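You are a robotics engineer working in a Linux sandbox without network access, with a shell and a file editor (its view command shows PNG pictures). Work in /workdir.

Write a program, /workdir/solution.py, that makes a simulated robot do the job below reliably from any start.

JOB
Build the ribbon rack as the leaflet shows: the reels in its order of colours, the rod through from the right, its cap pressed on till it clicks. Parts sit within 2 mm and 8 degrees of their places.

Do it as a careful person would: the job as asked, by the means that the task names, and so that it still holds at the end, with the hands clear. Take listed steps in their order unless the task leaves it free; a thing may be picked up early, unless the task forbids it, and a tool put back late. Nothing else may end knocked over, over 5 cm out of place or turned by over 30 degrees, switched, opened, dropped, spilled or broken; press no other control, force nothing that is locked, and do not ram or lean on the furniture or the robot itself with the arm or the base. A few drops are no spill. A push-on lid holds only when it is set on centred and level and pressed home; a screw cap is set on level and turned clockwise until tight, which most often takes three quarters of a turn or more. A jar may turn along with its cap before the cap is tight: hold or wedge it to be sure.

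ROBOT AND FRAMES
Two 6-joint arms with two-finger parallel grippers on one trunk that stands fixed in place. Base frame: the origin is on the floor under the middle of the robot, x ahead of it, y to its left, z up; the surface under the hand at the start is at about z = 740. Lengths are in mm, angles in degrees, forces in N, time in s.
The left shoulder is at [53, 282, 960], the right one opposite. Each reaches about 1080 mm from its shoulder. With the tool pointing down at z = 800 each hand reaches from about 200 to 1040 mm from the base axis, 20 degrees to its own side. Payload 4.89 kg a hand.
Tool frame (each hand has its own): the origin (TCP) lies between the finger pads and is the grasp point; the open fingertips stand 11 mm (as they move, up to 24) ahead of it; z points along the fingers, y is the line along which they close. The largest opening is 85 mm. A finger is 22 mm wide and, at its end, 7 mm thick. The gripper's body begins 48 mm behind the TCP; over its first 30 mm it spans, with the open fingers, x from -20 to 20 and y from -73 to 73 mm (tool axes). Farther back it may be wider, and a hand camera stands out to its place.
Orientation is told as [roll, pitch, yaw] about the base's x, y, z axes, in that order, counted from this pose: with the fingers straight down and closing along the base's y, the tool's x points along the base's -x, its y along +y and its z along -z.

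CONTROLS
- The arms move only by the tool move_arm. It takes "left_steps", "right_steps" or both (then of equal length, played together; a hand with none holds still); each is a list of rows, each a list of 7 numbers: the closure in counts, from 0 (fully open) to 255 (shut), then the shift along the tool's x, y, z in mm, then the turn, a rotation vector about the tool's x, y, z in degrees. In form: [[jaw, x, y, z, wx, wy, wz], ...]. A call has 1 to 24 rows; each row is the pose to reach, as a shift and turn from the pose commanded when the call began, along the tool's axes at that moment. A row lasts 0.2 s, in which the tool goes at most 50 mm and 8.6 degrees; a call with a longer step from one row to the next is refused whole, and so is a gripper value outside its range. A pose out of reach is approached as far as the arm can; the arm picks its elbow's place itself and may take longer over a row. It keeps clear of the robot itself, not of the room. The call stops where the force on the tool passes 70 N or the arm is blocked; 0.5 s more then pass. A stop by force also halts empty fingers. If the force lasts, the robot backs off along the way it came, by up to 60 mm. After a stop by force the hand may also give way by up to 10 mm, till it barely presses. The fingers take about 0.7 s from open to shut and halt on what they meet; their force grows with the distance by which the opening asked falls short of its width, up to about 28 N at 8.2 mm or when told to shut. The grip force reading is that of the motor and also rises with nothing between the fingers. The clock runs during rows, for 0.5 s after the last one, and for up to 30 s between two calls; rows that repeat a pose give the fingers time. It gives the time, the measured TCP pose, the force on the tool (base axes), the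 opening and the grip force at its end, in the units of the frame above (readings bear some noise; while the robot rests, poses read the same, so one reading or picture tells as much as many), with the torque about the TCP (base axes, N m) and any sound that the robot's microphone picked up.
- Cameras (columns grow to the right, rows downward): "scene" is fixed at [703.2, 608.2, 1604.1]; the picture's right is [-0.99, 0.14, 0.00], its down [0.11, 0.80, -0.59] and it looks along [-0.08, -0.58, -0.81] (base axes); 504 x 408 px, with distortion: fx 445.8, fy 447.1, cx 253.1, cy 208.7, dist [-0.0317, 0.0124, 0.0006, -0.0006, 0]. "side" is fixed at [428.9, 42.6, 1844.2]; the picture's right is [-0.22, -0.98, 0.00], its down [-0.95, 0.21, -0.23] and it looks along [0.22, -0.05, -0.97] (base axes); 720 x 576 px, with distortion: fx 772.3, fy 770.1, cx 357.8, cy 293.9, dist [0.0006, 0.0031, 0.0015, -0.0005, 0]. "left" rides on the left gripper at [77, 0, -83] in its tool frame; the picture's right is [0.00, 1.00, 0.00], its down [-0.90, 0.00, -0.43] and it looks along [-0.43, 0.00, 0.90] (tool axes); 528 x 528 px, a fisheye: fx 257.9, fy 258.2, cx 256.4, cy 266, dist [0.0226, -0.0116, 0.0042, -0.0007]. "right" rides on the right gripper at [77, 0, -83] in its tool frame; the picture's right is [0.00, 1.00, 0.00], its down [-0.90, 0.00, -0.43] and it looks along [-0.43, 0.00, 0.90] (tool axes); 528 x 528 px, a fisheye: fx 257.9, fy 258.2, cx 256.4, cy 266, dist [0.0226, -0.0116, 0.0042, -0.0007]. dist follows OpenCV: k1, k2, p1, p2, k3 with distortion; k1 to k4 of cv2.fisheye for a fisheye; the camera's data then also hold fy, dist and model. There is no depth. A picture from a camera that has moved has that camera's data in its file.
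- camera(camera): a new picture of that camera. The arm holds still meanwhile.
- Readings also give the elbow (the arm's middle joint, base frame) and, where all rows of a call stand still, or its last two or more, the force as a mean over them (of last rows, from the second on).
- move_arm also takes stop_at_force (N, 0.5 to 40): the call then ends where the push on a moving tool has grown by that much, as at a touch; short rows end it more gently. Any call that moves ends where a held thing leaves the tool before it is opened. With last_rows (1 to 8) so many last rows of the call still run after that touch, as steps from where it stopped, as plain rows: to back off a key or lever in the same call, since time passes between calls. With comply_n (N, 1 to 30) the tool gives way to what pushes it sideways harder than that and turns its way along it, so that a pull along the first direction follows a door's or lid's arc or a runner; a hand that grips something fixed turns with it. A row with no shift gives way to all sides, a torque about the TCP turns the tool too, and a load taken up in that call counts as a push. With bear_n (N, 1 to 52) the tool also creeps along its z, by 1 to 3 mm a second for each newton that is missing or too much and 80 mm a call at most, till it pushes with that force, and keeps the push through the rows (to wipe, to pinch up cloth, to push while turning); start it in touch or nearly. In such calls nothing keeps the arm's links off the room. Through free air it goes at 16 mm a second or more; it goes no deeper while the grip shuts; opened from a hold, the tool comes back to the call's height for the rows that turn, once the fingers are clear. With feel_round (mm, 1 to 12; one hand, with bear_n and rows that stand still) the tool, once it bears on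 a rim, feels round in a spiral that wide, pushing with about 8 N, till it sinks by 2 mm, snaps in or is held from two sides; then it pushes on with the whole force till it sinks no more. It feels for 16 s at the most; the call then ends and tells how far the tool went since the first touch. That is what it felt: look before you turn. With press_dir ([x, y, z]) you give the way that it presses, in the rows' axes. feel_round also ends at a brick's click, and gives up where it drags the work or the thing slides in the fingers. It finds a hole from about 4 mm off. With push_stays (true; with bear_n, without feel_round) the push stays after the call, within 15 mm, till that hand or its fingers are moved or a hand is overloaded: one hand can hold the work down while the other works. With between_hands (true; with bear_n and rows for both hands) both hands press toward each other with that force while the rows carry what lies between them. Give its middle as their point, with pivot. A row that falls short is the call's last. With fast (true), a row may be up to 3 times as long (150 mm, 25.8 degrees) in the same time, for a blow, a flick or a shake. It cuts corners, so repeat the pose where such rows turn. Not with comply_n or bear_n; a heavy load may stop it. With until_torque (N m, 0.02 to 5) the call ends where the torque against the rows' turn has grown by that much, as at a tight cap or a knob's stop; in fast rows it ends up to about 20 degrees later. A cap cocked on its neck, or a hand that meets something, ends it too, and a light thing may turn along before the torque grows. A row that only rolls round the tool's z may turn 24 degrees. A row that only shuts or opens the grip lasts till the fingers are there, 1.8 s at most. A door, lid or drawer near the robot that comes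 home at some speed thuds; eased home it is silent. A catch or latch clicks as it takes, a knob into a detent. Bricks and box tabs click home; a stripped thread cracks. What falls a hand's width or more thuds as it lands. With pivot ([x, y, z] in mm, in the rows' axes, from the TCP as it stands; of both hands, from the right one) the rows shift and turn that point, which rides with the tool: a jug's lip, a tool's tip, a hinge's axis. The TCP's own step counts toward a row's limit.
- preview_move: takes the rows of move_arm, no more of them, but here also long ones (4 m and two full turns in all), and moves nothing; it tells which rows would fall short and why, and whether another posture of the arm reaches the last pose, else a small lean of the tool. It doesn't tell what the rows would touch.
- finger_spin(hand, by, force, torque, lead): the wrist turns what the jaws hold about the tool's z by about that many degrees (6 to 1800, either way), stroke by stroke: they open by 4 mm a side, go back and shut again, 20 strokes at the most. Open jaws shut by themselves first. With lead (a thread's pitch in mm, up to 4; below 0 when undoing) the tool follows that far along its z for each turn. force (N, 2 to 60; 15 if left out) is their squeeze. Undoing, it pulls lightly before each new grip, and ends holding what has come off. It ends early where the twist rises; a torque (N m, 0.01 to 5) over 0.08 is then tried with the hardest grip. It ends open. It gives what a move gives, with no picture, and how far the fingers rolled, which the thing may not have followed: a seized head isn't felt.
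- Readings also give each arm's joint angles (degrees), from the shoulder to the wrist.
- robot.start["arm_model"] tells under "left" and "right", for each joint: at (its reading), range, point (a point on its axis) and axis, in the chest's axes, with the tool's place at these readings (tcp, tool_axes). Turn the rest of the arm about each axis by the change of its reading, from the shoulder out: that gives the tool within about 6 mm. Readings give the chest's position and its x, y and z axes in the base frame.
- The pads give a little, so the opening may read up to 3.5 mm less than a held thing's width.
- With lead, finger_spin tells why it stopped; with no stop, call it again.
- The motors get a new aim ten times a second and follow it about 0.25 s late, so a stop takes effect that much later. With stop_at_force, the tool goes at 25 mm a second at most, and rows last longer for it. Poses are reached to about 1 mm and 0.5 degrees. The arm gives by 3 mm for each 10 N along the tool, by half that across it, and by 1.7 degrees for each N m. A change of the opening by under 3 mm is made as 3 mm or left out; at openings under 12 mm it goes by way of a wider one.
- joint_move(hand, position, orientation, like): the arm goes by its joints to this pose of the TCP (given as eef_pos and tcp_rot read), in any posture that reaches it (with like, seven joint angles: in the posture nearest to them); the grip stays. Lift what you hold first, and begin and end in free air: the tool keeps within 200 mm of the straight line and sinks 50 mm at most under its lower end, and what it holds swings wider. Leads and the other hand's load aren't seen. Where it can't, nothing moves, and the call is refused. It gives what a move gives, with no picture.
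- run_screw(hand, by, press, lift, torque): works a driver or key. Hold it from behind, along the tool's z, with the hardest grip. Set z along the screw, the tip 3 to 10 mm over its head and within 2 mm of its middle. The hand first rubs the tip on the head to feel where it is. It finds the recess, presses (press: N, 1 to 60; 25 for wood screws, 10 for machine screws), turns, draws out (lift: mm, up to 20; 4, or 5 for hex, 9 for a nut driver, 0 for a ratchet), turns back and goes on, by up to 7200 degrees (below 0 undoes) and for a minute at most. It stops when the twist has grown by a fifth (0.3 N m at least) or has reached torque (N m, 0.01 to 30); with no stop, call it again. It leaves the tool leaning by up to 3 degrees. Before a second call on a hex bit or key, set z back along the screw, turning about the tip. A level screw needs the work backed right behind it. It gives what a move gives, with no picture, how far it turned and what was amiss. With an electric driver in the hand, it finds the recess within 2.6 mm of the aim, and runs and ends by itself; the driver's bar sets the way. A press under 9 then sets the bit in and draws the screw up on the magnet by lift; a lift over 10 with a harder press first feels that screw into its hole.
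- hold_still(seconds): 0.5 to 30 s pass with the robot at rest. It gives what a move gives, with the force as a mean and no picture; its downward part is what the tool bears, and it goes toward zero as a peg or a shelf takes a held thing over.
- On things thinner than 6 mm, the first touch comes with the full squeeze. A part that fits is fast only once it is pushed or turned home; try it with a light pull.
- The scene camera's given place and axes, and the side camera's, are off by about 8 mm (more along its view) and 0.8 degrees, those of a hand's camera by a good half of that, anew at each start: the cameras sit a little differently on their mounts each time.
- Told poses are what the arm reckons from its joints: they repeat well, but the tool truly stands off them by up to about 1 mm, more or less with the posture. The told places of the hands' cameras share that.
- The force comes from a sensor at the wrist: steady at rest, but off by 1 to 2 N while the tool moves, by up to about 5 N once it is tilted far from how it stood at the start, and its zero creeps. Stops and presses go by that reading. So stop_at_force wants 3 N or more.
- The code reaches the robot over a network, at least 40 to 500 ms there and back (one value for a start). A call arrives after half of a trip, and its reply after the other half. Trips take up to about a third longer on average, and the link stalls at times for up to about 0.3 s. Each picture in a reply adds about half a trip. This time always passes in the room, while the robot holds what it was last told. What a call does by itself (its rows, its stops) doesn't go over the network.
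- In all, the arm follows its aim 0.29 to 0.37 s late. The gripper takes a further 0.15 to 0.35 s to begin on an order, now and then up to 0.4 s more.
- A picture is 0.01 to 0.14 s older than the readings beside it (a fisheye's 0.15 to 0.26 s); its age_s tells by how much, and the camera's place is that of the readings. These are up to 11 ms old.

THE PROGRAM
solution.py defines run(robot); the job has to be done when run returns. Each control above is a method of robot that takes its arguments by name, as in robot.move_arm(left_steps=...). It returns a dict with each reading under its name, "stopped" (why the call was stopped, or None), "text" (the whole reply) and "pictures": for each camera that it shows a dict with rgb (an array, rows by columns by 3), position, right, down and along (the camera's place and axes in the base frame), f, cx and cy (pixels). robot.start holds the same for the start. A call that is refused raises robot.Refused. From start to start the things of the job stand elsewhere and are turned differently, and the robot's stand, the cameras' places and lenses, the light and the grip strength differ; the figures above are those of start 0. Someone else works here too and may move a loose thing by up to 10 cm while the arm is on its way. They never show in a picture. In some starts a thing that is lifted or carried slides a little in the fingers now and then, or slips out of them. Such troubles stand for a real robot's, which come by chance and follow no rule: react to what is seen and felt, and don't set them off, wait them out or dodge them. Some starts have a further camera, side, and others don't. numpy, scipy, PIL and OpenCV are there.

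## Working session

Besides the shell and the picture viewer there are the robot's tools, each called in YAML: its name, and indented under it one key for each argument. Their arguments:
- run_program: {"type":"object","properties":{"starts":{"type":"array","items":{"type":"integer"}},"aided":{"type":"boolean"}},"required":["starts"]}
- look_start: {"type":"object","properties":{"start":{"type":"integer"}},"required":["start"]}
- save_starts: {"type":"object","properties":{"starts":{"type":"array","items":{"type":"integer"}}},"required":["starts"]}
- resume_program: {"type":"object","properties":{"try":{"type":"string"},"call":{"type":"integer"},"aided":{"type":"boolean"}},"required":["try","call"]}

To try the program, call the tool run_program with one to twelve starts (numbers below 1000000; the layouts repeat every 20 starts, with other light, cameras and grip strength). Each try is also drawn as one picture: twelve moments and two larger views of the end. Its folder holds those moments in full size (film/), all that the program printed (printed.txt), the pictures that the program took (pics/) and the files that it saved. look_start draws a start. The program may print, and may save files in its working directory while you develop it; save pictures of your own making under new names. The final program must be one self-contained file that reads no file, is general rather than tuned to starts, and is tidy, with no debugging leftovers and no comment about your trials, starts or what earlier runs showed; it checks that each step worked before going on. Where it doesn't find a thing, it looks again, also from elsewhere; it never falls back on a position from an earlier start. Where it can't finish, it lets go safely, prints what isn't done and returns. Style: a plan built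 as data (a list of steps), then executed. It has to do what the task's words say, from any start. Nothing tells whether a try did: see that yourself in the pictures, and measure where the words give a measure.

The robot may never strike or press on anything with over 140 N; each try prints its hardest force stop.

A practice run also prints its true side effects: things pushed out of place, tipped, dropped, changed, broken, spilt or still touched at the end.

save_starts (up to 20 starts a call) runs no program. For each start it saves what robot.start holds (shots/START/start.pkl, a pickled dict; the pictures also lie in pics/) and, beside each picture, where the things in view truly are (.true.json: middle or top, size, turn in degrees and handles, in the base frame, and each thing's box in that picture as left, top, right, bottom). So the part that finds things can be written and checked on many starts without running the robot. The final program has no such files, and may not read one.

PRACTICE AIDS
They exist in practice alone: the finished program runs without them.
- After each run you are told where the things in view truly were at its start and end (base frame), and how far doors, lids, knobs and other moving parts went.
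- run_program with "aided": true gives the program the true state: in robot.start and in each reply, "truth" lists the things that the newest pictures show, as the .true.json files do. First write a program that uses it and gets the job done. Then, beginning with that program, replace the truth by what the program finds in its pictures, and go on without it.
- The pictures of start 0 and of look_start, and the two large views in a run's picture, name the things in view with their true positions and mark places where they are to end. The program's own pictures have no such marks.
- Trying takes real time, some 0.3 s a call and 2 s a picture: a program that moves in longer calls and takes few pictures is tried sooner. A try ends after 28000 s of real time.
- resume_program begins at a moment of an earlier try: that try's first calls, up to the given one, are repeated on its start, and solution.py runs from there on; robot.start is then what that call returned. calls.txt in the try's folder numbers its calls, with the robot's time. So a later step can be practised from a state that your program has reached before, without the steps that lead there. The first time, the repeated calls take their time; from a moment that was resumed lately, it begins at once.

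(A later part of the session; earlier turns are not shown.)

```bash
cd /workdir; ls; cat build.py; cat src/00_head.py src/10_geometry.py
```

```text
__pycache__
build.py
dev.py
fit2.py
fit3.py
fit_base.py
geo.py
lib0.py
mont.py
pics
prog.py
runs
shots
solution.py
src
start0
t1.py
t2.py
t3.py
v
xb.npy
xb2.npy
import glob,sys
s=''.join(open(f).read() for f in sorted(glob.glob('/workdir/src/*.py')))
open('/workdir/prog.py','w').write(s)
if len(sys.argv)>1:
    open('/workdir/solution.py','w').write(s if sys.argv[1]=='final' else s+'\n\n'+open(sys.argv[1]).read())
"""Builds the ribbon rack: cheeks, dividers, reels, rod, cap and ruler.

Each part has a known shape. It is found by fitting that shape to the hand
cameras' pictures, taken with a grip that also suits its seat, measured in the
fingers beside the rack, and let in under a force guard. A part that is not
where it was, or that leaves the fingers, is searched for and taken again.
The job itself is the list PLAN at the end of the file.
"""
import functools
import itertools
from dataclasses import dataclass, field

import cv2
import numpy as np
from numpy.linalg import norm
from scipy.optimize import linear_sum_assignment
from scipy.spatial.transform import Rotation

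TABLE = 740.0


class Setback(Exception):
    """Something did not go as planned; the step may be tried again."""


# --------------------------------------------------------------------------
# Poses (4 x 4 matrices, mm and degrees)
# --------------------------------------------------------------------------
X, Y, Z = np.eye(3)


def pose(at=(0, 0, 0), axes=None):
    out = np.eye(4)
    out[:3, 3] = at
    if axes is not None:
        out[:3, :3] = axes
    return out


def turn(axis, degrees):
    return pose(axes=rotation(np.asarray(axis, float) * degrees))


def rotation(vector):
    return cv2.Rodrigues(np.radians(np.asarray(vector, float)))[0]


def rotation_vector(axes):
    return Rotation.from_matrix(axes[:3, :3]).as_rotvec(degrees=True)


def inverse(T):
    return pose(-T[:3, :3].T @ T[:3, 3], T[:3, :3].T)


def place(T, points):
    return np.asarray(points, float) @ T[:3, :3].T + T[:3, 3]


def shifted(T, by):
    return pose(by) @ T


def nudged(T, step, about=(0, 0, 0)):
    """T shifted by step[:3] and turned by step[3:] about a point, in its own axes."""
    axes = rotation(step[3:6])
    return T @ pose(step[:3] + about - axes @ about, axes)


def between(A, B, share):
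    spin = rotation_vector(A[:3, :3].T @ B[:3, :3])
    return pose(A[:3, 3] + share * (B[:3, 3] - A[:3, 3]), A[:3, :3] @ rotation(share * spin))


def gap(A, B):
    """Distance and angle between two poses."""
    cosine = (np.sum(A[:3, :3] * B[:3, :3]) - 1) / 2
    return norm(A[:3, 3] - B[:3, 3]), np.degrees(np.arccos(np.clip(cosine, -1, 1)))


def unit(v):
    return v / (norm(v, axis=-1, keepdims=True) + 1e-12)


def heading(T):
    return np.degrees(np.arctan2(T[1, 0], T[0, 0]))


def wrap(degrees):
    return (degrees + 180) % 360 - 180


def on_table(x, y, yaw, height=0.0):
    return pose((x, y, TABLE + height)) @ turn(Z, yaw)


# --------------------------------------------------------------------------
# Shapes: convex solids for hiding and collisions, sampled edges for fitting
# --------------------------------------------------------------------------
ALONG_X = pose(axes=np.array([Y, Z, X]).T)


def arc(radius, centre=(0, 0), start=0, end=360, step=10):
    a = np.radians(np.arange(start, end + (end - start < 360), step))
    return np.c_[np.cos(a), np.sin(a)] * radius + centre


def rectangle(x0, x1, y0, y1):
    return np.array([(x0, y0), (x1, y0), (x1, y1), (x0, y1)], float)


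class Shape:
    def __init__(self, spacing=3.0):
        self.spacing, self.solids, self.rows, self.hulls = spacing, [], [], []

    def edge(self, a, b, n1, n2, sharp=True):
        a, b = np.array(a, float), np.array(b, float)
        count = max(1, int(norm(b - a) / self.spacing + 0.41))
        for share in (np.arange(count) + 0.5) / count:
            self.rows.append([*(a + share * (b - a)), *unit(b - a), *n1, *n2, sharp])

    def mark(self, outline, z, up=1, frame=pose()):
        """A closed line on a flat face: the rim of a hole or a printed ring."""
        ring = place(frame, np.c_[outline, np.full(len(outline), z)])
        normal = frame[:3, 2] * up
        for a, b in zip(ring, np.roll(ring, -1, 0)):
            self.edge(a, b, normal, normal)
        return self

    def prism(self, outline, z0, z1, frame=pose(), rims=(True, True), ribs=True, lowest=-np.inf):
        """A convex outline (counter-clockwise), drawn out along the frame's z."""
        low, high = (place(frame, np.c_[outline, np.full(len(outline), z)]) for z in (z0, z1))
        up = frame[:3, 2]
        sides = unit(np.cross(np.roll(low, -1, 0) - low, up))
        normals = np.vstack([sides, -up, up])
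        offsets = np.r_[np.sum(sides * low, 1), -up @ low[0], up @ high[0]]
        corners = np.vstack([low, high])
        middle = corners.mean(0)
        self.solids.append((normals, offsets, middle, norm(corners - middle, axis=1).max()))
        self.hulls.append(corners)
        for i, side in enumerate(sides):
            j = (i + 1) % len(sides)
            raised = max(low[i, 2], low[j, 2]) > lowest
            if rims[0] and raised:
                self.edge(low[i], low[j], side, -up)
            if rims[1] and raised:
                self.edge(high[i], high[j], side, up)
            if ribs and low[i, 2] > lowest:
                self.edge(low[i], high[i], sides[i - 1], side, sides[i - 1] @ side < 0.8)
        return self

    def box(self, x0, x1, y0, y1, z0, z1, **options):
        return self.prism(rectangle(x0, x1, y0, y1), z0, z1, **options)

    def done(self):
        rows = np.array(self.rows)
        self.points, self.tangents, self.n1, self.n2 = (rows[:, i:i + 3] for i in (0, 3, 6, 9))
        self.sharp = rows[:, 12] > 0
        self.corners = np.vstack(self.hulls)
        self.low, self.high = self.corners.min(0), self.corners.max(0)
        self.middle = (self.low + self.high) / 2
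        self.radius = norm(self.corners - self.middle, axis=1).max()
        return self

    def distance(self, points):
        """Least distance of each point from the solids (below 0 inside)."""
        return np.min([(points @ n.T - d).max(-1) for n, d, _, _ in self.solids], 0)

    def filling(self, solids, count=90):
        """Points spread through some of the solids."""
        chance = np.random.default_rng(0)
        corners = np.vstack([self.hulls[i] for i in solids])
        points = chance.uniform(corners.min(0), corners.max(0), (40 * count, 3))
        inside = [(points @ self.solids[i][0].T < self.solids[i][1]).all(1) for i in solids]
        return points[np.any(inside, 0)][:count]

    def hides(self, points, eye, grown=-0.15):
        """Which points have a solid between them and the eye."""
        hidden = np.zeros(len(points), bool)
        rays = eye - points
        length = norm(rays, axis=1) + 1e-9
        for normals, offsets, middle, radius in self.solids:
            near = np.flatnonzero(norm(np.cross(middle - points, rays), axis=1) < (radius + 3) * length)
            if len(near):
                speed = rays[near] @ normals.T
                at = (offsets + grown - points[near] @ normals.T) / np.where(speed == 0, 1e-12, speed)
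                enter = np.where(speed < 0, at, 0).max(1)
                leave = np.where(speed >= 0, at, 1).min(1)
                hidden[near] |= enter < leave
        return hidden

    def outline(self, eye):
        """Indices of the edge samples that show from the eye."""
        rays = unit(eye - self.points)
        f1, f2 = np.sum(rays * self.n1, 1), np.sum(rays * self.n2, 1)
        shown = np.flatnonzero(np.where(self.sharp, np.maximum(f1, f2) > 0.12, f1 * f2 < 0))
        return shown[~self.hides(self.points[shown], eye)]


def clearance(moving, poses, fixed, at, reach=12.0):
    """Least distance between a shape at any of some poses and another shape, up to reach."""
    relative = inverse(at) @ np.asarray(poses)
    middles = relative[:, :3, :3] @ moving.middle + relative[:, :3, 3]
    outside = np.maximum(np.maximum(fixed.low - middles, middles - fixed.high), 0)
    relative = relative[norm(outside, axis=1) < moving.radius + reach]
    least = reach
    for solid, other, frames in ((fixed, moving, relative), (moving, fixed, np.linalg.inv(relative))):
        points = (other.points @ frames[:, :3, :3].transpose(0, 2, 1) + frames[:, None, :3, 3]).reshape(-1, 3)
        points = points[((points > solid.low - reach) & (points < solid.high + reach)).all(1)]
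        for (normals, offsets, _, _), hull in zip(solid.solids, solid.hulls):
            near = points[((points > hull.min(0) - reach) & (points < hull.max(0) + reach)).all(1)]
            if len(near):
                least = min(least, (near @ normals.T - offsets).max(1).min())
    return least
```

```bash
cd /workdir; cat src/20_parts.py
```

```text
# --------------------------------------------------------------------------
# The kit. Rack axes: x along the rod from left to right, y to the back, z up.
# Every part is drawn as it sits in the rack, and is gripped along its y.
# --------------------------------------------------------------------------
PITCH = 31.8
AXIS_Y, AXIS_Z = 13.0, 50.0
SLOT_FLOOR, BASE_TOP, CRADLE_TOP = 8.0, 20.0, 36.0
CHEEK_X, CHEEK_FACE = 113.3, 117.8
PEG_X, PEG_Y, PEG_TOP = 90.0, -39.5, 30.0
ROD_LENGTH, KNOB_LENGTH, CAP_LENGTH = 254.0, 18.0, 22.0
HOLDER_SLOTS = [(46 * i - 69, 45 * j, 5) for i in range(4) for j in (-1, 1)]
HALF_TURN = turn(Z, 180)


def base_shape():
    shape = Shape(4).box(-127, 127, -53, 53, 0, BASE_TOP)
    slots = [((i - 2.5) * PITCH, 2.9) for i in range(6)] + [(-CHEEK_X, 4.9), (CHEEK_X, 4.9)]
    for x, half in slots:
        shape.mark(rectangle(x - half, x + half, AXIS_Y - 24.4, AXIS_Y + 24.4), BASE_TOP)
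    for bay, side in itertools.product(range(-3, 4), (1, -1)):
        wedge = np.array([(8.2, BASE_TOP), (24, BASE_TOP), (24, CRADLE_TOP - 0.2)])[::side]
        shape.prism(wedge * (side, 1) + (AXIS_Y, 0), bay * PITCH - 12, bay * PITCH + 12, ALONG_X,
                    lowest=BASE_TOP + 0.1)
    for x in (-PEG_X, PEG_X):
        shape.prism(arc(2.7, (x, PEG_Y), step=30), BASE_TOP, PEG_TOP, rims=(False, True))
    return shape.done()


def add_plate(shape, thickness, height, at=(0, 0, 0)):
    frame = pose(at) @ ALONG_X
    outline = np.vstack([[(-24, 0), (24, 0)], arc(24, (0, height - 24), 0, 180)])
    shape.prism(outline, -thickness / 2, thickness / 2, frame)
    for side in (1, -1):
        shape.mark(arc(4.75, (0, 42), step=30), side * thickness / 2, side, frame)
    return shape


def reel_shape():
    shape = Shape(4).prism(arc(27), -11, 11, ALONG_X)
    for side in (1, -1):
        shape.mark(arc(11, step=20), side * 11, side, ALONG_X)
        shape.mark(arc(6, step=30), side * 11, side, ALONG_X)
    return shape.done()


def cap_shape():
    shape = Shape().prism(arc(11.1, step=15), 2 - CAP_LENGTH, 0, ALONG_X, rims=(False, True))
    shape.prism(arc(9, step=15), -CAP_LENGTH, 2 - CAP_LENGTH, ALONG_X, rims=(True, False), ribs=False)
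    return shape.mark(arc(4.2, step=30), 0, 1, ALONG_X).done()


def rod_shape():
    shape = Shape().prism(arc(11, step=15), 0, KNOB_LENGTH - 2, ALONG_X, rims=(True, False))
    shape.prism(arc(9, step=15), KNOB_LENGTH - 2, KNOB_LENGTH, ALONG_X, rims=(False, True), ribs=False)
    shape.spacing = 6
    shape.prism(arc(4, step=22.5), 6 - ROD_LENGTH, 0, ALONG_X, rims=(False, False))
    shape.prism(arc(1.5, step=60), -ROD_LENGTH, 6 - ROD_LENGTH, ALONG_X, rims=(True, False), ribs=False)
    return shape.done()


def ruler_shape():
    shape = Shape(4).box(-100, 100, -9, 9, 0, 10)
    for x in (-PEG_X, PEG_X):
        shape.mark(arc(3.5, (x, 0), step=20), 10)
    return shape.done()


def holder_shape(plates=()):
    shape = Shape(5).box(-90, 90, -80, 80, 0, 15)
    for at in plates:
        add_plate(shape, 6, 68, at)
    return shape.done()


def stand_shape():
    shape = Shape(5).box(-91, 91, -12, 12, 0, 4)
    for x, y in itertools.product((-85, 85), (-8.2, 8.2)):
        shape.box(x - 6, x + 6, y - 3.8, y + 3.8, 4, 22)
    return shape.done()


def room_shape():
    """The leaflet on its easel, the wall and the sill, from the middle of the leaflet's foot."""
    across = pose(axes=np.array([X, Z, -Y]).T)
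    shape = Shape(8).prism(np.array([(0, 0), (195, 0), (195, 262), (149, 262)]), -210, 210, across)
    shape.spacing = 60
    return shape.box(195, 400, -700, 700, 0, 900).box(135, 200, -700, 700, 255, 380).done()


def fingertip(opening):
    """How far the fingertips stand ahead of the TCP."""
    return float(np.interp(opening, (0, 13, 35, 53, 70, 85), (24, 24.3, 23.3, 20.7, 16.5, 11)))


@functools.lru_cache(maxsize=None)
def gripper_shape(opening, camera=True):
    tip, g = fingertip(opening), opening / 2
    shape = Shape(4)
    for side in (1, -1):
        def mirrored(points):
            return (np.array(points, float) * (side, 1))[::side]
        shape.spacing = 3
        shape.prism(mirrored(rectangle(g, g + 7, tip - 38, tip)), -11, 11, ALONG_X)
        shape.prism(mirrored(rectangle(g + 7, g + 13.5, tip - 42, tip - 7)), -8, 8, ALONG_X)
        shape.spacing = 5
        linkage = cv2.convexHull(np.float32([(g + 1, tip - 38), (g + 13, tip - 38), (g + 34, tip - 44),
                                             (70, -72), (70, -96), (7, -96), (7, -64)]))[:, 0]
        shape.prism(mirrored(linkage), -19, 19, ALONG_X)
    shape.prism(np.array([(-43, -103), (43, -103), (43, -80), (22, -47), (-22, -47), (-43, -80)]), -16, 16, ALONG_X)
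    shape.spacing = 7
    shape.box(-57, -28, -19, 19, -122, -82)
    if camera:
        across = pose(axes=np.array([X, Z, -Y]).T)
        shape.prism(np.array([(37, -130), (76, -118), (102, -106), (92, -84), (37, -116)]), -14, 14, across)
    shape.spacing = 12
    return shape.prism(arc(39, step=20), -200, -102).done()


# Colour ranges against the table's: (red over blue), (green over both), (lightness), as logarithms.
PAINTS = {
    "table": ((-0.22, 0.17), (-0.07, 0.07), (-0.9, 0.6)),
    "paper": ((0.15, 0.55), (-0.08, 0.1), (0.08, 2)),
    "wood": ((0.4, 1.7), (-0.05, 0.22), (-1.3, 2)),
    "pale": ((0.4, 1.15), (-0.02, 0.17), (-0.9, 2)),
    "dark": ((0.38, 1.5), (-0.2, 0.05), (-3, -0.05)),
    "brass": ((0.35, 1.8), (0.04, 0.5), (-0.7, 2)),
    "red": ((0.5, 2.5), (-1, -0.16), (-2, 0.3)),
    "orange": ((0.6, 2.8), (-0.14, 0.25), (-1.6, 2)),
    "yellow": ((0.35, 2.5), (0.08, 1), (-1.2, 2)),
    "green": ((-0.2, 0.6), (0.16, 1.2), (-2, 2)),
    "blue": ((-1.6, -0.25), (-0.2, 0.1), (-2, 2)),
    "purple": ((-0.3, 0.25), (-1.2, -0.14), (-2, 0.2)),
    "pink": ((0.25, 0.75), (-0.45, -0.06), (-0.7, 2)),
}


@dataclass(eq=False)
class Kind:
    shape: Shape
    rests: list                     # the poses in which it can lie on a table
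    painted: tuple = (0,)           # which of its solids show its paint
    width: float = 0.0              # between the pads
    face: tuple = (0, 0, 0, 0)      # x and z ranges over which the pads can bear
    holds: tuple = ()               # points to hold it by, the best first
    bite: float = 10.0              # how far the fingertips reach past such a point
    round: bool = False             # the same all round its x axis
    reversible: bool = False        # fits its seat either way round
    entry: float = 0.0              # from this height over its seat it is guided by the rack
    free_fall: float = 0.0          # it may be let go this far over its seat
    filling: np.ndarray = field(init=False)

    def __post_init__(self):
        self.filling = self.shape.filling(self.painted)


def lying(height, tilt=90):
    return pose((0, 0, height)) @ turn(Y, -tilt)


def plate_kind(thickness, height):
    return Kind(add_plate(Shape(), thickness, height).done(), [lying(thickness / 2), pose()], width=48,
                face=(-thickness / 2, thickness / 2, 1, height - 24), bite=5,
                holds=[(0, 0, z) for z in (34.5, 38, 31, 24, 14)], reversible=True, entry=12, free_fall=6)


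BASE = Kind(base_shape(), [pose()], width=48, face=(-12, 12, 21, 35), holds=[(0, AXIS_Y, 28)], bite=6)
CHEEK = plate_kind(9, 78)
DIVIDER = plate_kind(5, 66)
REEL = Kind(reel_shape(), [lying(11), lying(27, 0)], width=54, face=(-11, 11, 0, 0), holds=[(0, 0, 0)],
            bite=12, round=True, reversible=True, free_fall=1)
ROD = Kind(rod_shape(), [lying(20, 0), lying(11, 1.6)], width=8, face=(-240, -2, 0, 0),
           holds=[(x, 0, 0) for x in (-62, -75, -90, -125)], bite=9, round=True)
CAP = Kind(cap_shape(), [lying(0, -90), lying(11, 0), lying(CAP_LENGTH)], width=22, face=(-20, 0, 0, 0),
           holds=[(-14, 0, 0), (-11, 0, 0)], bite=8, round=True)
RULER = Kind(ruler_shape(), [pose()], width=18, face=(-95, 95, 0.5, 10), bite=4,
             holds=[(x, 0, 5) for x in (0, -30, 30)], reversible=True, entry=10, free_fall=1)
FULL_HOLDER = Kind(holder_shape(HOLDER_SLOTS), [pose()], painted=range(1, 9))
HOLDER = Kind(holder_shape(), [pose()])
STAND = Kind(stand_shape(), [pose()])
ROOM = Kind(room_shape(), [pose()])


@dataclass(eq=False)
class Thing:
    name: str
    kind: Kind
    paint: str = None
    pose: np.ndarray = None         # None while it is not known where it is
    last_seen: np.ndarray = None
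    seat: np.ndarray = None         # its place in the rack, once it sits there

    @property
    def shape(self):
        return self.kind.shape

    @property
    def middle(self):
        return place(self.pose, self.shape.middle)
```

```bash
cd /workdir; cat src/30_vision.py
```

```text
# --------------------------------------------------------------------------
# Vision: fisheye views, fitting shapes to their edges, searching for parts
# --------------------------------------------------------------------------
CAMERA = pose((77, 0, -83)) @ turn(Y, -25.45) @ turn(Z, 90)
GAMMA = 2.2
EXACT = np.full(6, 1e-3)
RESTING = np.array([4, 4, 0.15, 0.1, 0.1, 4])
LOOSE = np.array([4, 4, 4, 6, 6, 6])


def sample(image, pixels, how=cv2.INTER_LINEAR):
    """The image's values at an array of pixel positions; 0 outside."""
    flat = pixels.reshape(-1, 2).astype(np.float32)
    padded = np.pad(flat, ((0, -len(flat) % 512 + 512), (0, 0))).reshape(-1, 512, 2)
    values = cv2.remap(image, padded, None, how)
    return values.reshape(-1, *image.shape[2:])[:len(flat)].reshape(pixels.shape[:-1] + image.shape[2:])


class View:
    """One picture of a hand's camera."""

    def __init__(self, hand, picture):
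        self.hand, self.rgb = hand, np.asarray(picture["rgb"])
        axes = np.array([picture["right"], picture["down"], picture["along"]], float).T
        self.told = pose(picture["position"], Rotation.from_matrix(axes).as_matrix())
        self.focal = np.array([picture["f"], picture["fy"]])
        self.centre = np.array([picture["cx"], picture["cy"]])
        self.lens = np.asarray(picture["dist"], float)
        self.opening = round(hand.width)
        self.linear = cv2.GaussianBlur((self.rgb / np.float32(255)) ** GAMMA, (0, 0), 0.6)
        self.fields = {}

    @property
    def tool(self):
        return shifted(self.told @ inverse(CAMERA), self.hand.offset)

    @property
    def frame(self):
        return shifted(self.told @ self.hand.mount, self.hand.offset)

    @property
    def eye(self):
        return self.frame[:3, 3]

    def project(self, points, frame=None):
        local = place(inverse(self.frame if frame is None else frame), points)
        radius = np.hypot(local[..., 0], local[..., 1]) + 1e-9
        angle = np.arctan2(radius, local[..., 2])
        bent = angle * np.polyval(np.r_[self.lens[::-1], 1], np.minimum(angle, 1.5) ** 2)
        return local[..., :2] * (bent / radius)[..., None] * self.focal + self.centre

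    def cover(self, shape, at, grown=0):
        """A mask of the pixels that a shape takes up."""
        mask = np.zeros(self.rgb.shape[:2], np.uint8)
        share = np.linspace(0, 1, 5)[:, None, None]
        for hull in shape.hulls:
            ends = np.roll(hull, 1, 0), np.roll(hull, len(hull) // 2, 0)
            points = np.vstack([hull + share * (end - hull) for end in ends]).reshape(-1, 3)
            pixels = self.project(place(at, points)).round().astype(np.int32)
            if norm(pixels - self.centre, axis=1).min() < 300:
                cv2.fillConvexPoly(mask, cv2.convexHull(pixels), 1)
        return cv2.dilate(mask, np.ones((2 * grown + 1,) * 2, np.uint8)) > 0

    def open(self):
        """1 where the picture shows the room rather than the fingers or the lens's rim."""
        rows, columns = np.indices(self.rgb.shape[:2])
        inside = np.hypot(columns - self.centre[0], rows - self.centre[1]) < 255
        inside[:6] = inside[-6:] = inside[:, :6] = inside[:, -6:] = False
        fingers = self.cover(gripper_shape(self.opening, False), self.tool, 5)
        return (inside & ~fingers).astype(np.float32)

    def tones(self):
        """Log colour of each pixel against the table's."""
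        red, green, blue = np.log(255 * self.linear ** (1 / GAMMA) + 4).transpose(2, 0, 1)
        tones = np.dstack([red - blue, green - (red + blue) / 2, (red + green + blue) / 3])
        seen = tones[::3, ::3][self.open[::3, ::3] > 0]
        seen = seen[(np.abs(seen[:, 1]) < 0.1) & (seen[:, 2] > 3.7)]
        bluish = seen[seen[:, 0] <= min(np.percentile(seen[:, 0], 8) + 0.2, -0.06)]
        return tones - (np.median(bluish, 0) if len(bluish) > 200 else np.float32([-0.28, 0, 5]))

    def likeness(self, paint):
        """0 to 1 for each pixel: how well it suits the paint."""
        low, high = np.float32(PAINTS[paint]).T
        inside = np.minimum(self.tones - low, high - self.tones) / np.float32([0.1, 0.05, 0.2])
        return np.clip(0.5 + inside.min(2), 0, 1)

    def edge_field(self, blur):
        """Strength times doubled direction of the picture's edges."""
        if blur not in self.fields:
            picture = 40 * np.log(255 * self.linear ** (1 / GAMMA) + 25)
            gx, gy = (cv2.Sobel(picture, cv2.CV_32F, *order) / 8 for order in ((1, 0), (0, 1)))
            doubled = np.dstack([(gx * gx - gy * gy).sum(2), 2 * (gx * gy).sum(2)])
            doubled *= (self.open / (np.hypot(doubled[..., 0], doubled[..., 1]) + 2.5))[..., None]
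            self.fields[blur] = cv2.GaussianBlur(doubled, (0, 0), blur) * np.float32(0.75 + blur / 4)
        return self.fields[blur]

    def shown(self, shape, at, others):
        """Indices of a shape's edge samples that nothing hides here."""
        index = shape.outline(place(inverse(at), self.eye))
        pixels = self.project(place(at, shape.points[index]))
        index = index[(norm(pixels - self.centre, axis=1) < 245) & (pixels.min(1) > 8)]
        fingers = gripper_shape(self.opening, False), self.tool, 1.5
        for other, where, grown in [fingers] + [(*entry, 0.2) for entry in others]:
            back = inverse(where)
            points = place(back @ at, shape.points[index])
            index = index[~other.hides(points, place(back, self.eye), grown)]
        return index

    def nearest_edges(self, pixels, normals, span):
        """Offset and strength of the best edge along each normal."""
        steps = np.arange(-span - 1, span + 1.01, 0.5)
        along = normals[:, ::-1] * (1, -1)
        line = pixels[:, None] + steps[:, None] * normals[:, None]
        profile = sum(sample(self.linear, line + k * along[:, None], cv2.INTER_CUBIC) for k in (-1, 0, 1)) / 3
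        seen = 255 * np.maximum(profile, 0) ** (1 / GAMMA)
        slope, strength = (norm(p[:, 2:] - p[:, :-2], axis=2) for p in (profile, seen))
        peaks = (slope[:, 1:-1] >= slope[:, :-2]) & (slope[:, 1:-1] >= slope[:, 2:])
        merit = strength[:, 1:-1] * peaks * np.exp(-(steps[2:-2] / span) ** 2)
        rows, best = np.arange(len(pixels)), merit.argmax(1) + 1
        before, top, after = (slope[rows, best + k] for k in (-1, 0, 1))
        offset = steps[best + 1] + (before - after) / (4 * (before - 2 * top + after) - 1e-9)
        contrast = strength[rows, best] * 150 / (seen[rows, best + 1].mean(1) + 50)
        return np.clip(offset, -span, span), contrast * (merit.max(1) > 0)


@dataclass
class Guess:
    """A shape's pose, with its leeway in mm and degrees along the given axes."""
    shape: Shape
    pose: np.ndarray
    leeway: np.ndarray
    axes: np.ndarray = field(default_factory=lambda: np.eye(3))
    pivot: np.ndarray = None
    quality: float = 0.0
    support: int = 0

    def __post_init__(self):
        if self.pivot is None:
            self.pivot = place(self.pose, self.shape.middle)


def fit(views, guesses, others=(), spans=(5, 3, 2, 1.5), calibrate=None):
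    """Moves the guesses till their edges lie on the pictures' edges.

    With calibrate (a hand), its camera's mounting and its offset are fitted too.
    """
    first_view = 6 * len(guesses)
    leeway = [g.leeway for g in guesses] + [np.full(3 * len(views), 0.3 if len(views) > 1 else 1e-3)]
    if calibrate:
        leeway.append([4, 4, 4, 0.5, 0.5, 0.5, 2, 2, 2])
    prior = np.concatenate(leeway) ** -2.0
    total = np.zeros(len(prior))
    for span in spans:
        blocks = []
        for (v, view), (k, guess) in itertools.product(enumerate(views), enumerate(guesses)):
            hiders = list(others) + [(g.shape, g.pose) for g in guesses if g is not guess]
            index = view.shown(guess.shape, guess.pose, hiders)
            if not len(index):
                continue
            own = slice(first_view + 3 * v, first_view + 3 * v + 3)
            frame = shifted(view.frame, total[own])
            points = place(guess.pose, guess.shape.points[index])
            pixels = view.project(points, frame)
            slopes = np.stack([view.project(points + 0.01 * e, frame) - pixels for e in np.eye(3)], 2) * 100
            along = np.einsum("nij,nj->ni", slopes, guess.shape.tangents[index] @ guess.pose[:3, :3].T)
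            normals = unit(along[:, ::-1] * (1, -1))
            offset, contrast = view.nearest_edges(pixels, normals, span)
            pull = np.einsum("ni,nij->nj", normals, slopes)
            rows = np.zeros((len(index), len(prior)))
            rows[:, 6 * k:6 * k + 3] = pull @ guess.axes
            rows[:, 6 * k + 3:6 * k + 6] = np.radians(np.cross(points - guess.pivot, pull)) @ guess.axes
            rows[:, own] = -pull
            if calibrate:
                twist = np.radians(np.cross(points - frame[:3, 3], pull))
                rows[:, -9:] = -np.hstack([pull @ frame[:3, :3], twist @ frame[:3, :3], pull])
            trust = np.clip((contrast - 3) / 12, 0, 1) * np.clip(norm(along, axis=1), 0, 1)
            blocks.append((rows, offset, trust, contrast, np.full(len(index), k)))
        if not blocks:
            return
        rows, offset, trust, contrast, owner = (np.concatenate(column) for column in zip(*blocks))
        step = np.zeros(len(prior))
        for scale in np.geomspace(span / 2, span / 5, 6):
            weight = trust / (1 + ((offset - rows @ step) / scale) ** 2) ** 2 / 0.5 ** 2
            system = rows.T @ (rows * weight[:, None]) + np.diag(prior)
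            step = np.linalg.solve(system, rows.T @ (weight * offset) - prior * total)
        total += step
        matched = (np.abs(offset - rows @ step) < 0.7) & (contrast > 5)
        for k, guess in enumerate(guesses):
            shift, spin = step[6 * k:6 * k + 6].reshape(2, 3) @ guess.axes.T
            guess.pose = pose(guess.pivot + shift, rotation(spin)) @ shifted(guess.pose, -guess.pivot)
            guess.pivot = guess.pivot + shift
            guess.support = int(matched[owner == k].sum())
            guess.quality = guess.support / max(np.sum(owner == k), 20)
        if calibrate:
            calibrate.mount = nudged(calibrate.mount, step[-9:-3])
            calibrate.offset = calibrate.offset + step[-3:]


class TableMap:
    """Pictures laid flat on a level plane: rows along x, columns along y."""
    CELL, ORIGIN, SIZE = 2.0, np.array([100.0, -860.0]), (560, 860)

    @classmethod
    def of(cls, views, images, height):
        cells = np.indices(cls.SIZE).transpose(1, 2, 0) * cls.CELL + cls.ORIGIN
        points = np.dstack([cells, np.full(cls.SIZE, TABLE + height)])
        total, weights = 0, 1e-3
        for view, image in zip(views, images):
            pixels = view.project(points)
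            weight = sample(view.open, pixels) * (300 / norm(points - view.eye, axis=2)) ** 6
            total, weights = total + weight * sample(image, pixels), weights + weight
        return (total / weights).astype(np.float32)

    @classmethod
    def area(cls, x0, x1, y0, y1):
        mask = np.zeros(cls.SIZE, bool)
        (r0, c0), (r1, c1) = np.maximum((np.array([[x0, y0], [x1, y1]]) - cls.ORIGIN) / cls.CELL, 0).astype(int)
        mask[r0:r1, c0:c1] = True
        return mask

    @classmethod
    def mean(cls, values, length, width):
        size = int(width / cls.CELL) | 1, int(length / cls.CELL) | 1
        return cv2.boxFilter(values, -1, size, borderType=cv2.BORDER_CONSTANT)

    @classmethod
    def peaks(cls, values, count, apart, least=-np.inf):
        values, found = values.copy(), []
        while len(found) < count and values.max() > least:
            row, column = np.unravel_index(values.argmax(), values.shape)
            found.append(np.array([row, column]) * cls.CELL + cls.ORIGIN)
            cv2.circle(values, (int(column), int(row)), int(apart / cls.CELL), -1e9, -1)
        return found


class Search:
    """Looks for one thing in some views, where the known things don't explain them."""

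    def __init__(self, thing, views, known):
        self.kind, self.views = thing.kind, views
        self.others = [(t.shape, t.pose) for t in known]
        self.chance = np.random.default_rng(1)
        self.evidence, self.novel = [], []
        for view in views:
            taken = np.zeros(view.open.shape, bool)
            lines = np.ones(view.open.shape, np.float32)
            for other in known:
                taken |= view.cover(other.shape, other.pose, 2)
                index = other.shape.outline(place(inverse(other.pose), view.eye))
                for pixel in view.project(place(other.pose, other.shape.points[index])):
                    cv2.circle(lines, tuple(int(round(c)) for c in pixel), 3, 0.35, -1)
            suits = 2 * view.likeness(thing.paint) - 1
            suits = np.where(taken, np.minimum(suits, 0.15), suits) * view.open
            self.evidence.append(cv2.GaussianBlur(suits, (0, 0), 1.5))
            self.novel.append(lines[..., None])
        stride = len(self.kind.shape.points) // 700 + 1
        self.some = self.chance.permutation(len(self.kind.shape.points))[::stride]

    def spots(self, area, count):
        """The likeliest places within an area of the table map."""
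        filling = self.kind.filling
        size = np.sort(np.ptp(filling, axis=0))
        height = min(place(rest, filling)[:, 2].mean() for rest in self.kind.rests)
        votes = TableMap.of(self.views, [np.maximum(e, 0) for e in self.evidence], height)
        votes = TableMap.mean(votes * area, size[1], size[1])
        return TableMap.peaks(votes, count, max(size[1], 30), 0.06)

    def score(self, poses, blur, chosen):
        shape, some = self.kind.shape, self.some
        axes, origins = poses[:, :3, :3], poses[:, :3, 3]
        total, seen = np.zeros(len(poses)), np.zeros(len(poses))
        for v in chosen:
            view = self.views[v]
            pixels = view.project(self.kind.filling @ axes.transpose(0, 2, 1) + origins[:, None])
            seen += sample(view.open, pixels).mean(1)
            total += 0.5 * sample(self.evidence[v], pixels).mean(1)
            eyes = np.einsum("nij,ni->nj", axes, view.eye - origins)
            f1, f2 = (eyes @ n[some].T - np.sum(n[some] * shape.points[some], 1) for n in (shape.n1, shape.n2))
            owner, index = np.nonzero(np.where(shape.sharp[some], np.maximum(f1, f2) > 15, f1 * f2 < 0))
            points = np.einsum("nij,nj->ni", axes[owner], shape.points[some[index]]) + origins[owner]
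            pixels = view.project(points)
            ahead = points + np.einsum("nij,nj->ni", axes[owner], shape.tangents[some[index]])
            dx, dy = unit(view.project(ahead) - pixels).T
            edges = sample(view.edge_field(blur) * self.novel[v], pixels)
            agreement = edges[:, 0] * (dy * dy - dx * dx) - edges[:, 1] * 2 * dx * dy
            total += np.bincount(owner, agreement, len(poses)) / (np.bincount(owner, None, len(poses)) + 5)
        return total / np.maximum(seen, 0.8 * len(chosen))

    def jitter(self, poses, mm, degrees, resting):
        count = len(poses)
        free = np.array([[1, 1, 0], [0, 0, 1]]) if resting else np.ones((2, 3))
        spin = Rotation.from_rotvec(self.chance.normal(0, degrees, (count, 3)) * free[1], degrees=True).as_matrix()
        centre = self.kind.filling.mean(0)
        pivots = poses[:, :3, :3] @ centre + poses[:, :3, 3] + self.chance.normal(0, mm, (count, 3)) * free[0]
        out = poses.copy()
        out[:, :3, :3] = spin @ poses[:, :3, :3]
        out[:, :3, 3] = pivots - out[:, :3, :3] @ centre
        return out

    def best_views(self, point, count):
        ring = point + np.c_[arc(30, step=45), np.zeros(8)]
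        merit = [sample(v.open, v.project(ring)).mean() ** 2 / norm(v.eye - point) for v in self.views]
        return [v for v in np.argsort(merit)[::-1][:count] if merit[v] >= 0.6 * max(merit)]

    def at(self, spot, rests):
        """The best fit near a spot: in one of the rests, or in any pose if there are none."""
        shape, centre = self.kind.shape, self.kind.filling.mean(0)
        chosen = self.best_views(np.r_[spot, TABLE + 20], 2 if rests else 3)
        spread = np.ptp(self.kind.filling, axis=0).max() / 7 + 2
        if rests:
            seeds = [on_table(*spot, yaw) @ shifted(rest, -place(rest, centre) * (1, 1, 0))
                     for rest in rests for yaw in range(0, 360, 3)]
            seeds = self.jitter(np.array(seeds * 6), spread, 2, True)
        else:
            seeds = np.tile(pose(np.r_[spot, TABLE + 40] - centre), (5000, 1, 1))
            seeds = self.jitter(seeds, np.array([spread, spread, 22]), 300, False)
        scores = np.concatenate([self.score(part, 3, chosen) for part in np.array_split(seeds, len(seeds) // 500)])
        climbers, reference = [], shape.middle + np.array([[0, 0, 0], [40, 0, 0], [0, 0, 40 * (not self.kind.round)]])
        for seed in seeds[np.argsort(-scores)]:
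            if all(norm(place(seed, reference) - place(c, reference), axis=1).max() > 20 for c in climbers):
                climbers.append(seed)
            if len(climbers) == (8 if rests else 20):
                break
        climbers = np.array(climbers)
        for mm in np.geomspace(spread, 0.5, 9 if rests else 16):
            trials = self.jitter(np.repeat(climbers, 30, 0), mm, np.degrees(mm / shape.radius), bool(rests))
            trials[::30] = climbers
            scores = self.score(trials, 3 if mm > 2 else 1, chosen).reshape(-1, 30)
            climbers = trials.reshape(-1, 30, 4, 4)[np.arange(len(climbers)), scores.argmax(1)]
        guesses = [Guess(shape, c, RESTING if rests else LOOSE) for c in climbers[np.argsort(-scores.max(1))[:3]]]
        for guess in guesses:
            fit([self.views[v] for v in chosen], [guess], self.others, (3, 2, 1.5))
            guess.merit = self.score(guess.pose[None], 1, chosen)[0] + guess.quality
        return max(guesses, key=lambda g: g.merit)


def find_table(views):
    """Middle of the table top, and middle of the leaflet's foot."""
    blue = TableMap.of(views, [2 * v.likeness("table") - 1 for v in views], 0)
    paper = TableMap.of(views, [2 * v.likeness("paper") - 1 for v in views], 0)
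    middle, = TableMap.peaks(TableMap.mean(blue, 800, 1200), 1, 0)
    strip = TableMap.mean(paper - blue, 20, 420)
    rise = np.roll(strip, -5, 0) - np.roll(strip, 5, 0)
    foot, = TableMap.peaks(rise * TableMap.area(middle[0], middle[0] + 330, middle[1] - 300, middle[1] + 300), 1, 0)
    return middle, foot


def reel_spots(views, area, count):
    """Places where a white label shows round a dark hole."""
    white = TableMap.of(views, [v.tones[..., 2] + v.tones[..., 0] * 0 for v in views], 22)
    radius = np.hypot(*(np.indices((15, 15)) - 7)) * TableMap.CELL
    label, hole = (radius > 6.5) & (radius < 10.5), radius < 4.5
    quarters = [label & np.roll(np.indices((15, 15))[axis] * sign >= 7 * sign, 0) for axis in (0, 1) for sign in (1, -1)]
    rings = [cv2.filter2D(white, -1, np.float32(q / q.sum() - hole / hole.sum())) for q in quarters]
    return TableMap.peaks(np.min(rings, 0) * area, count, 45, 0.1)
```

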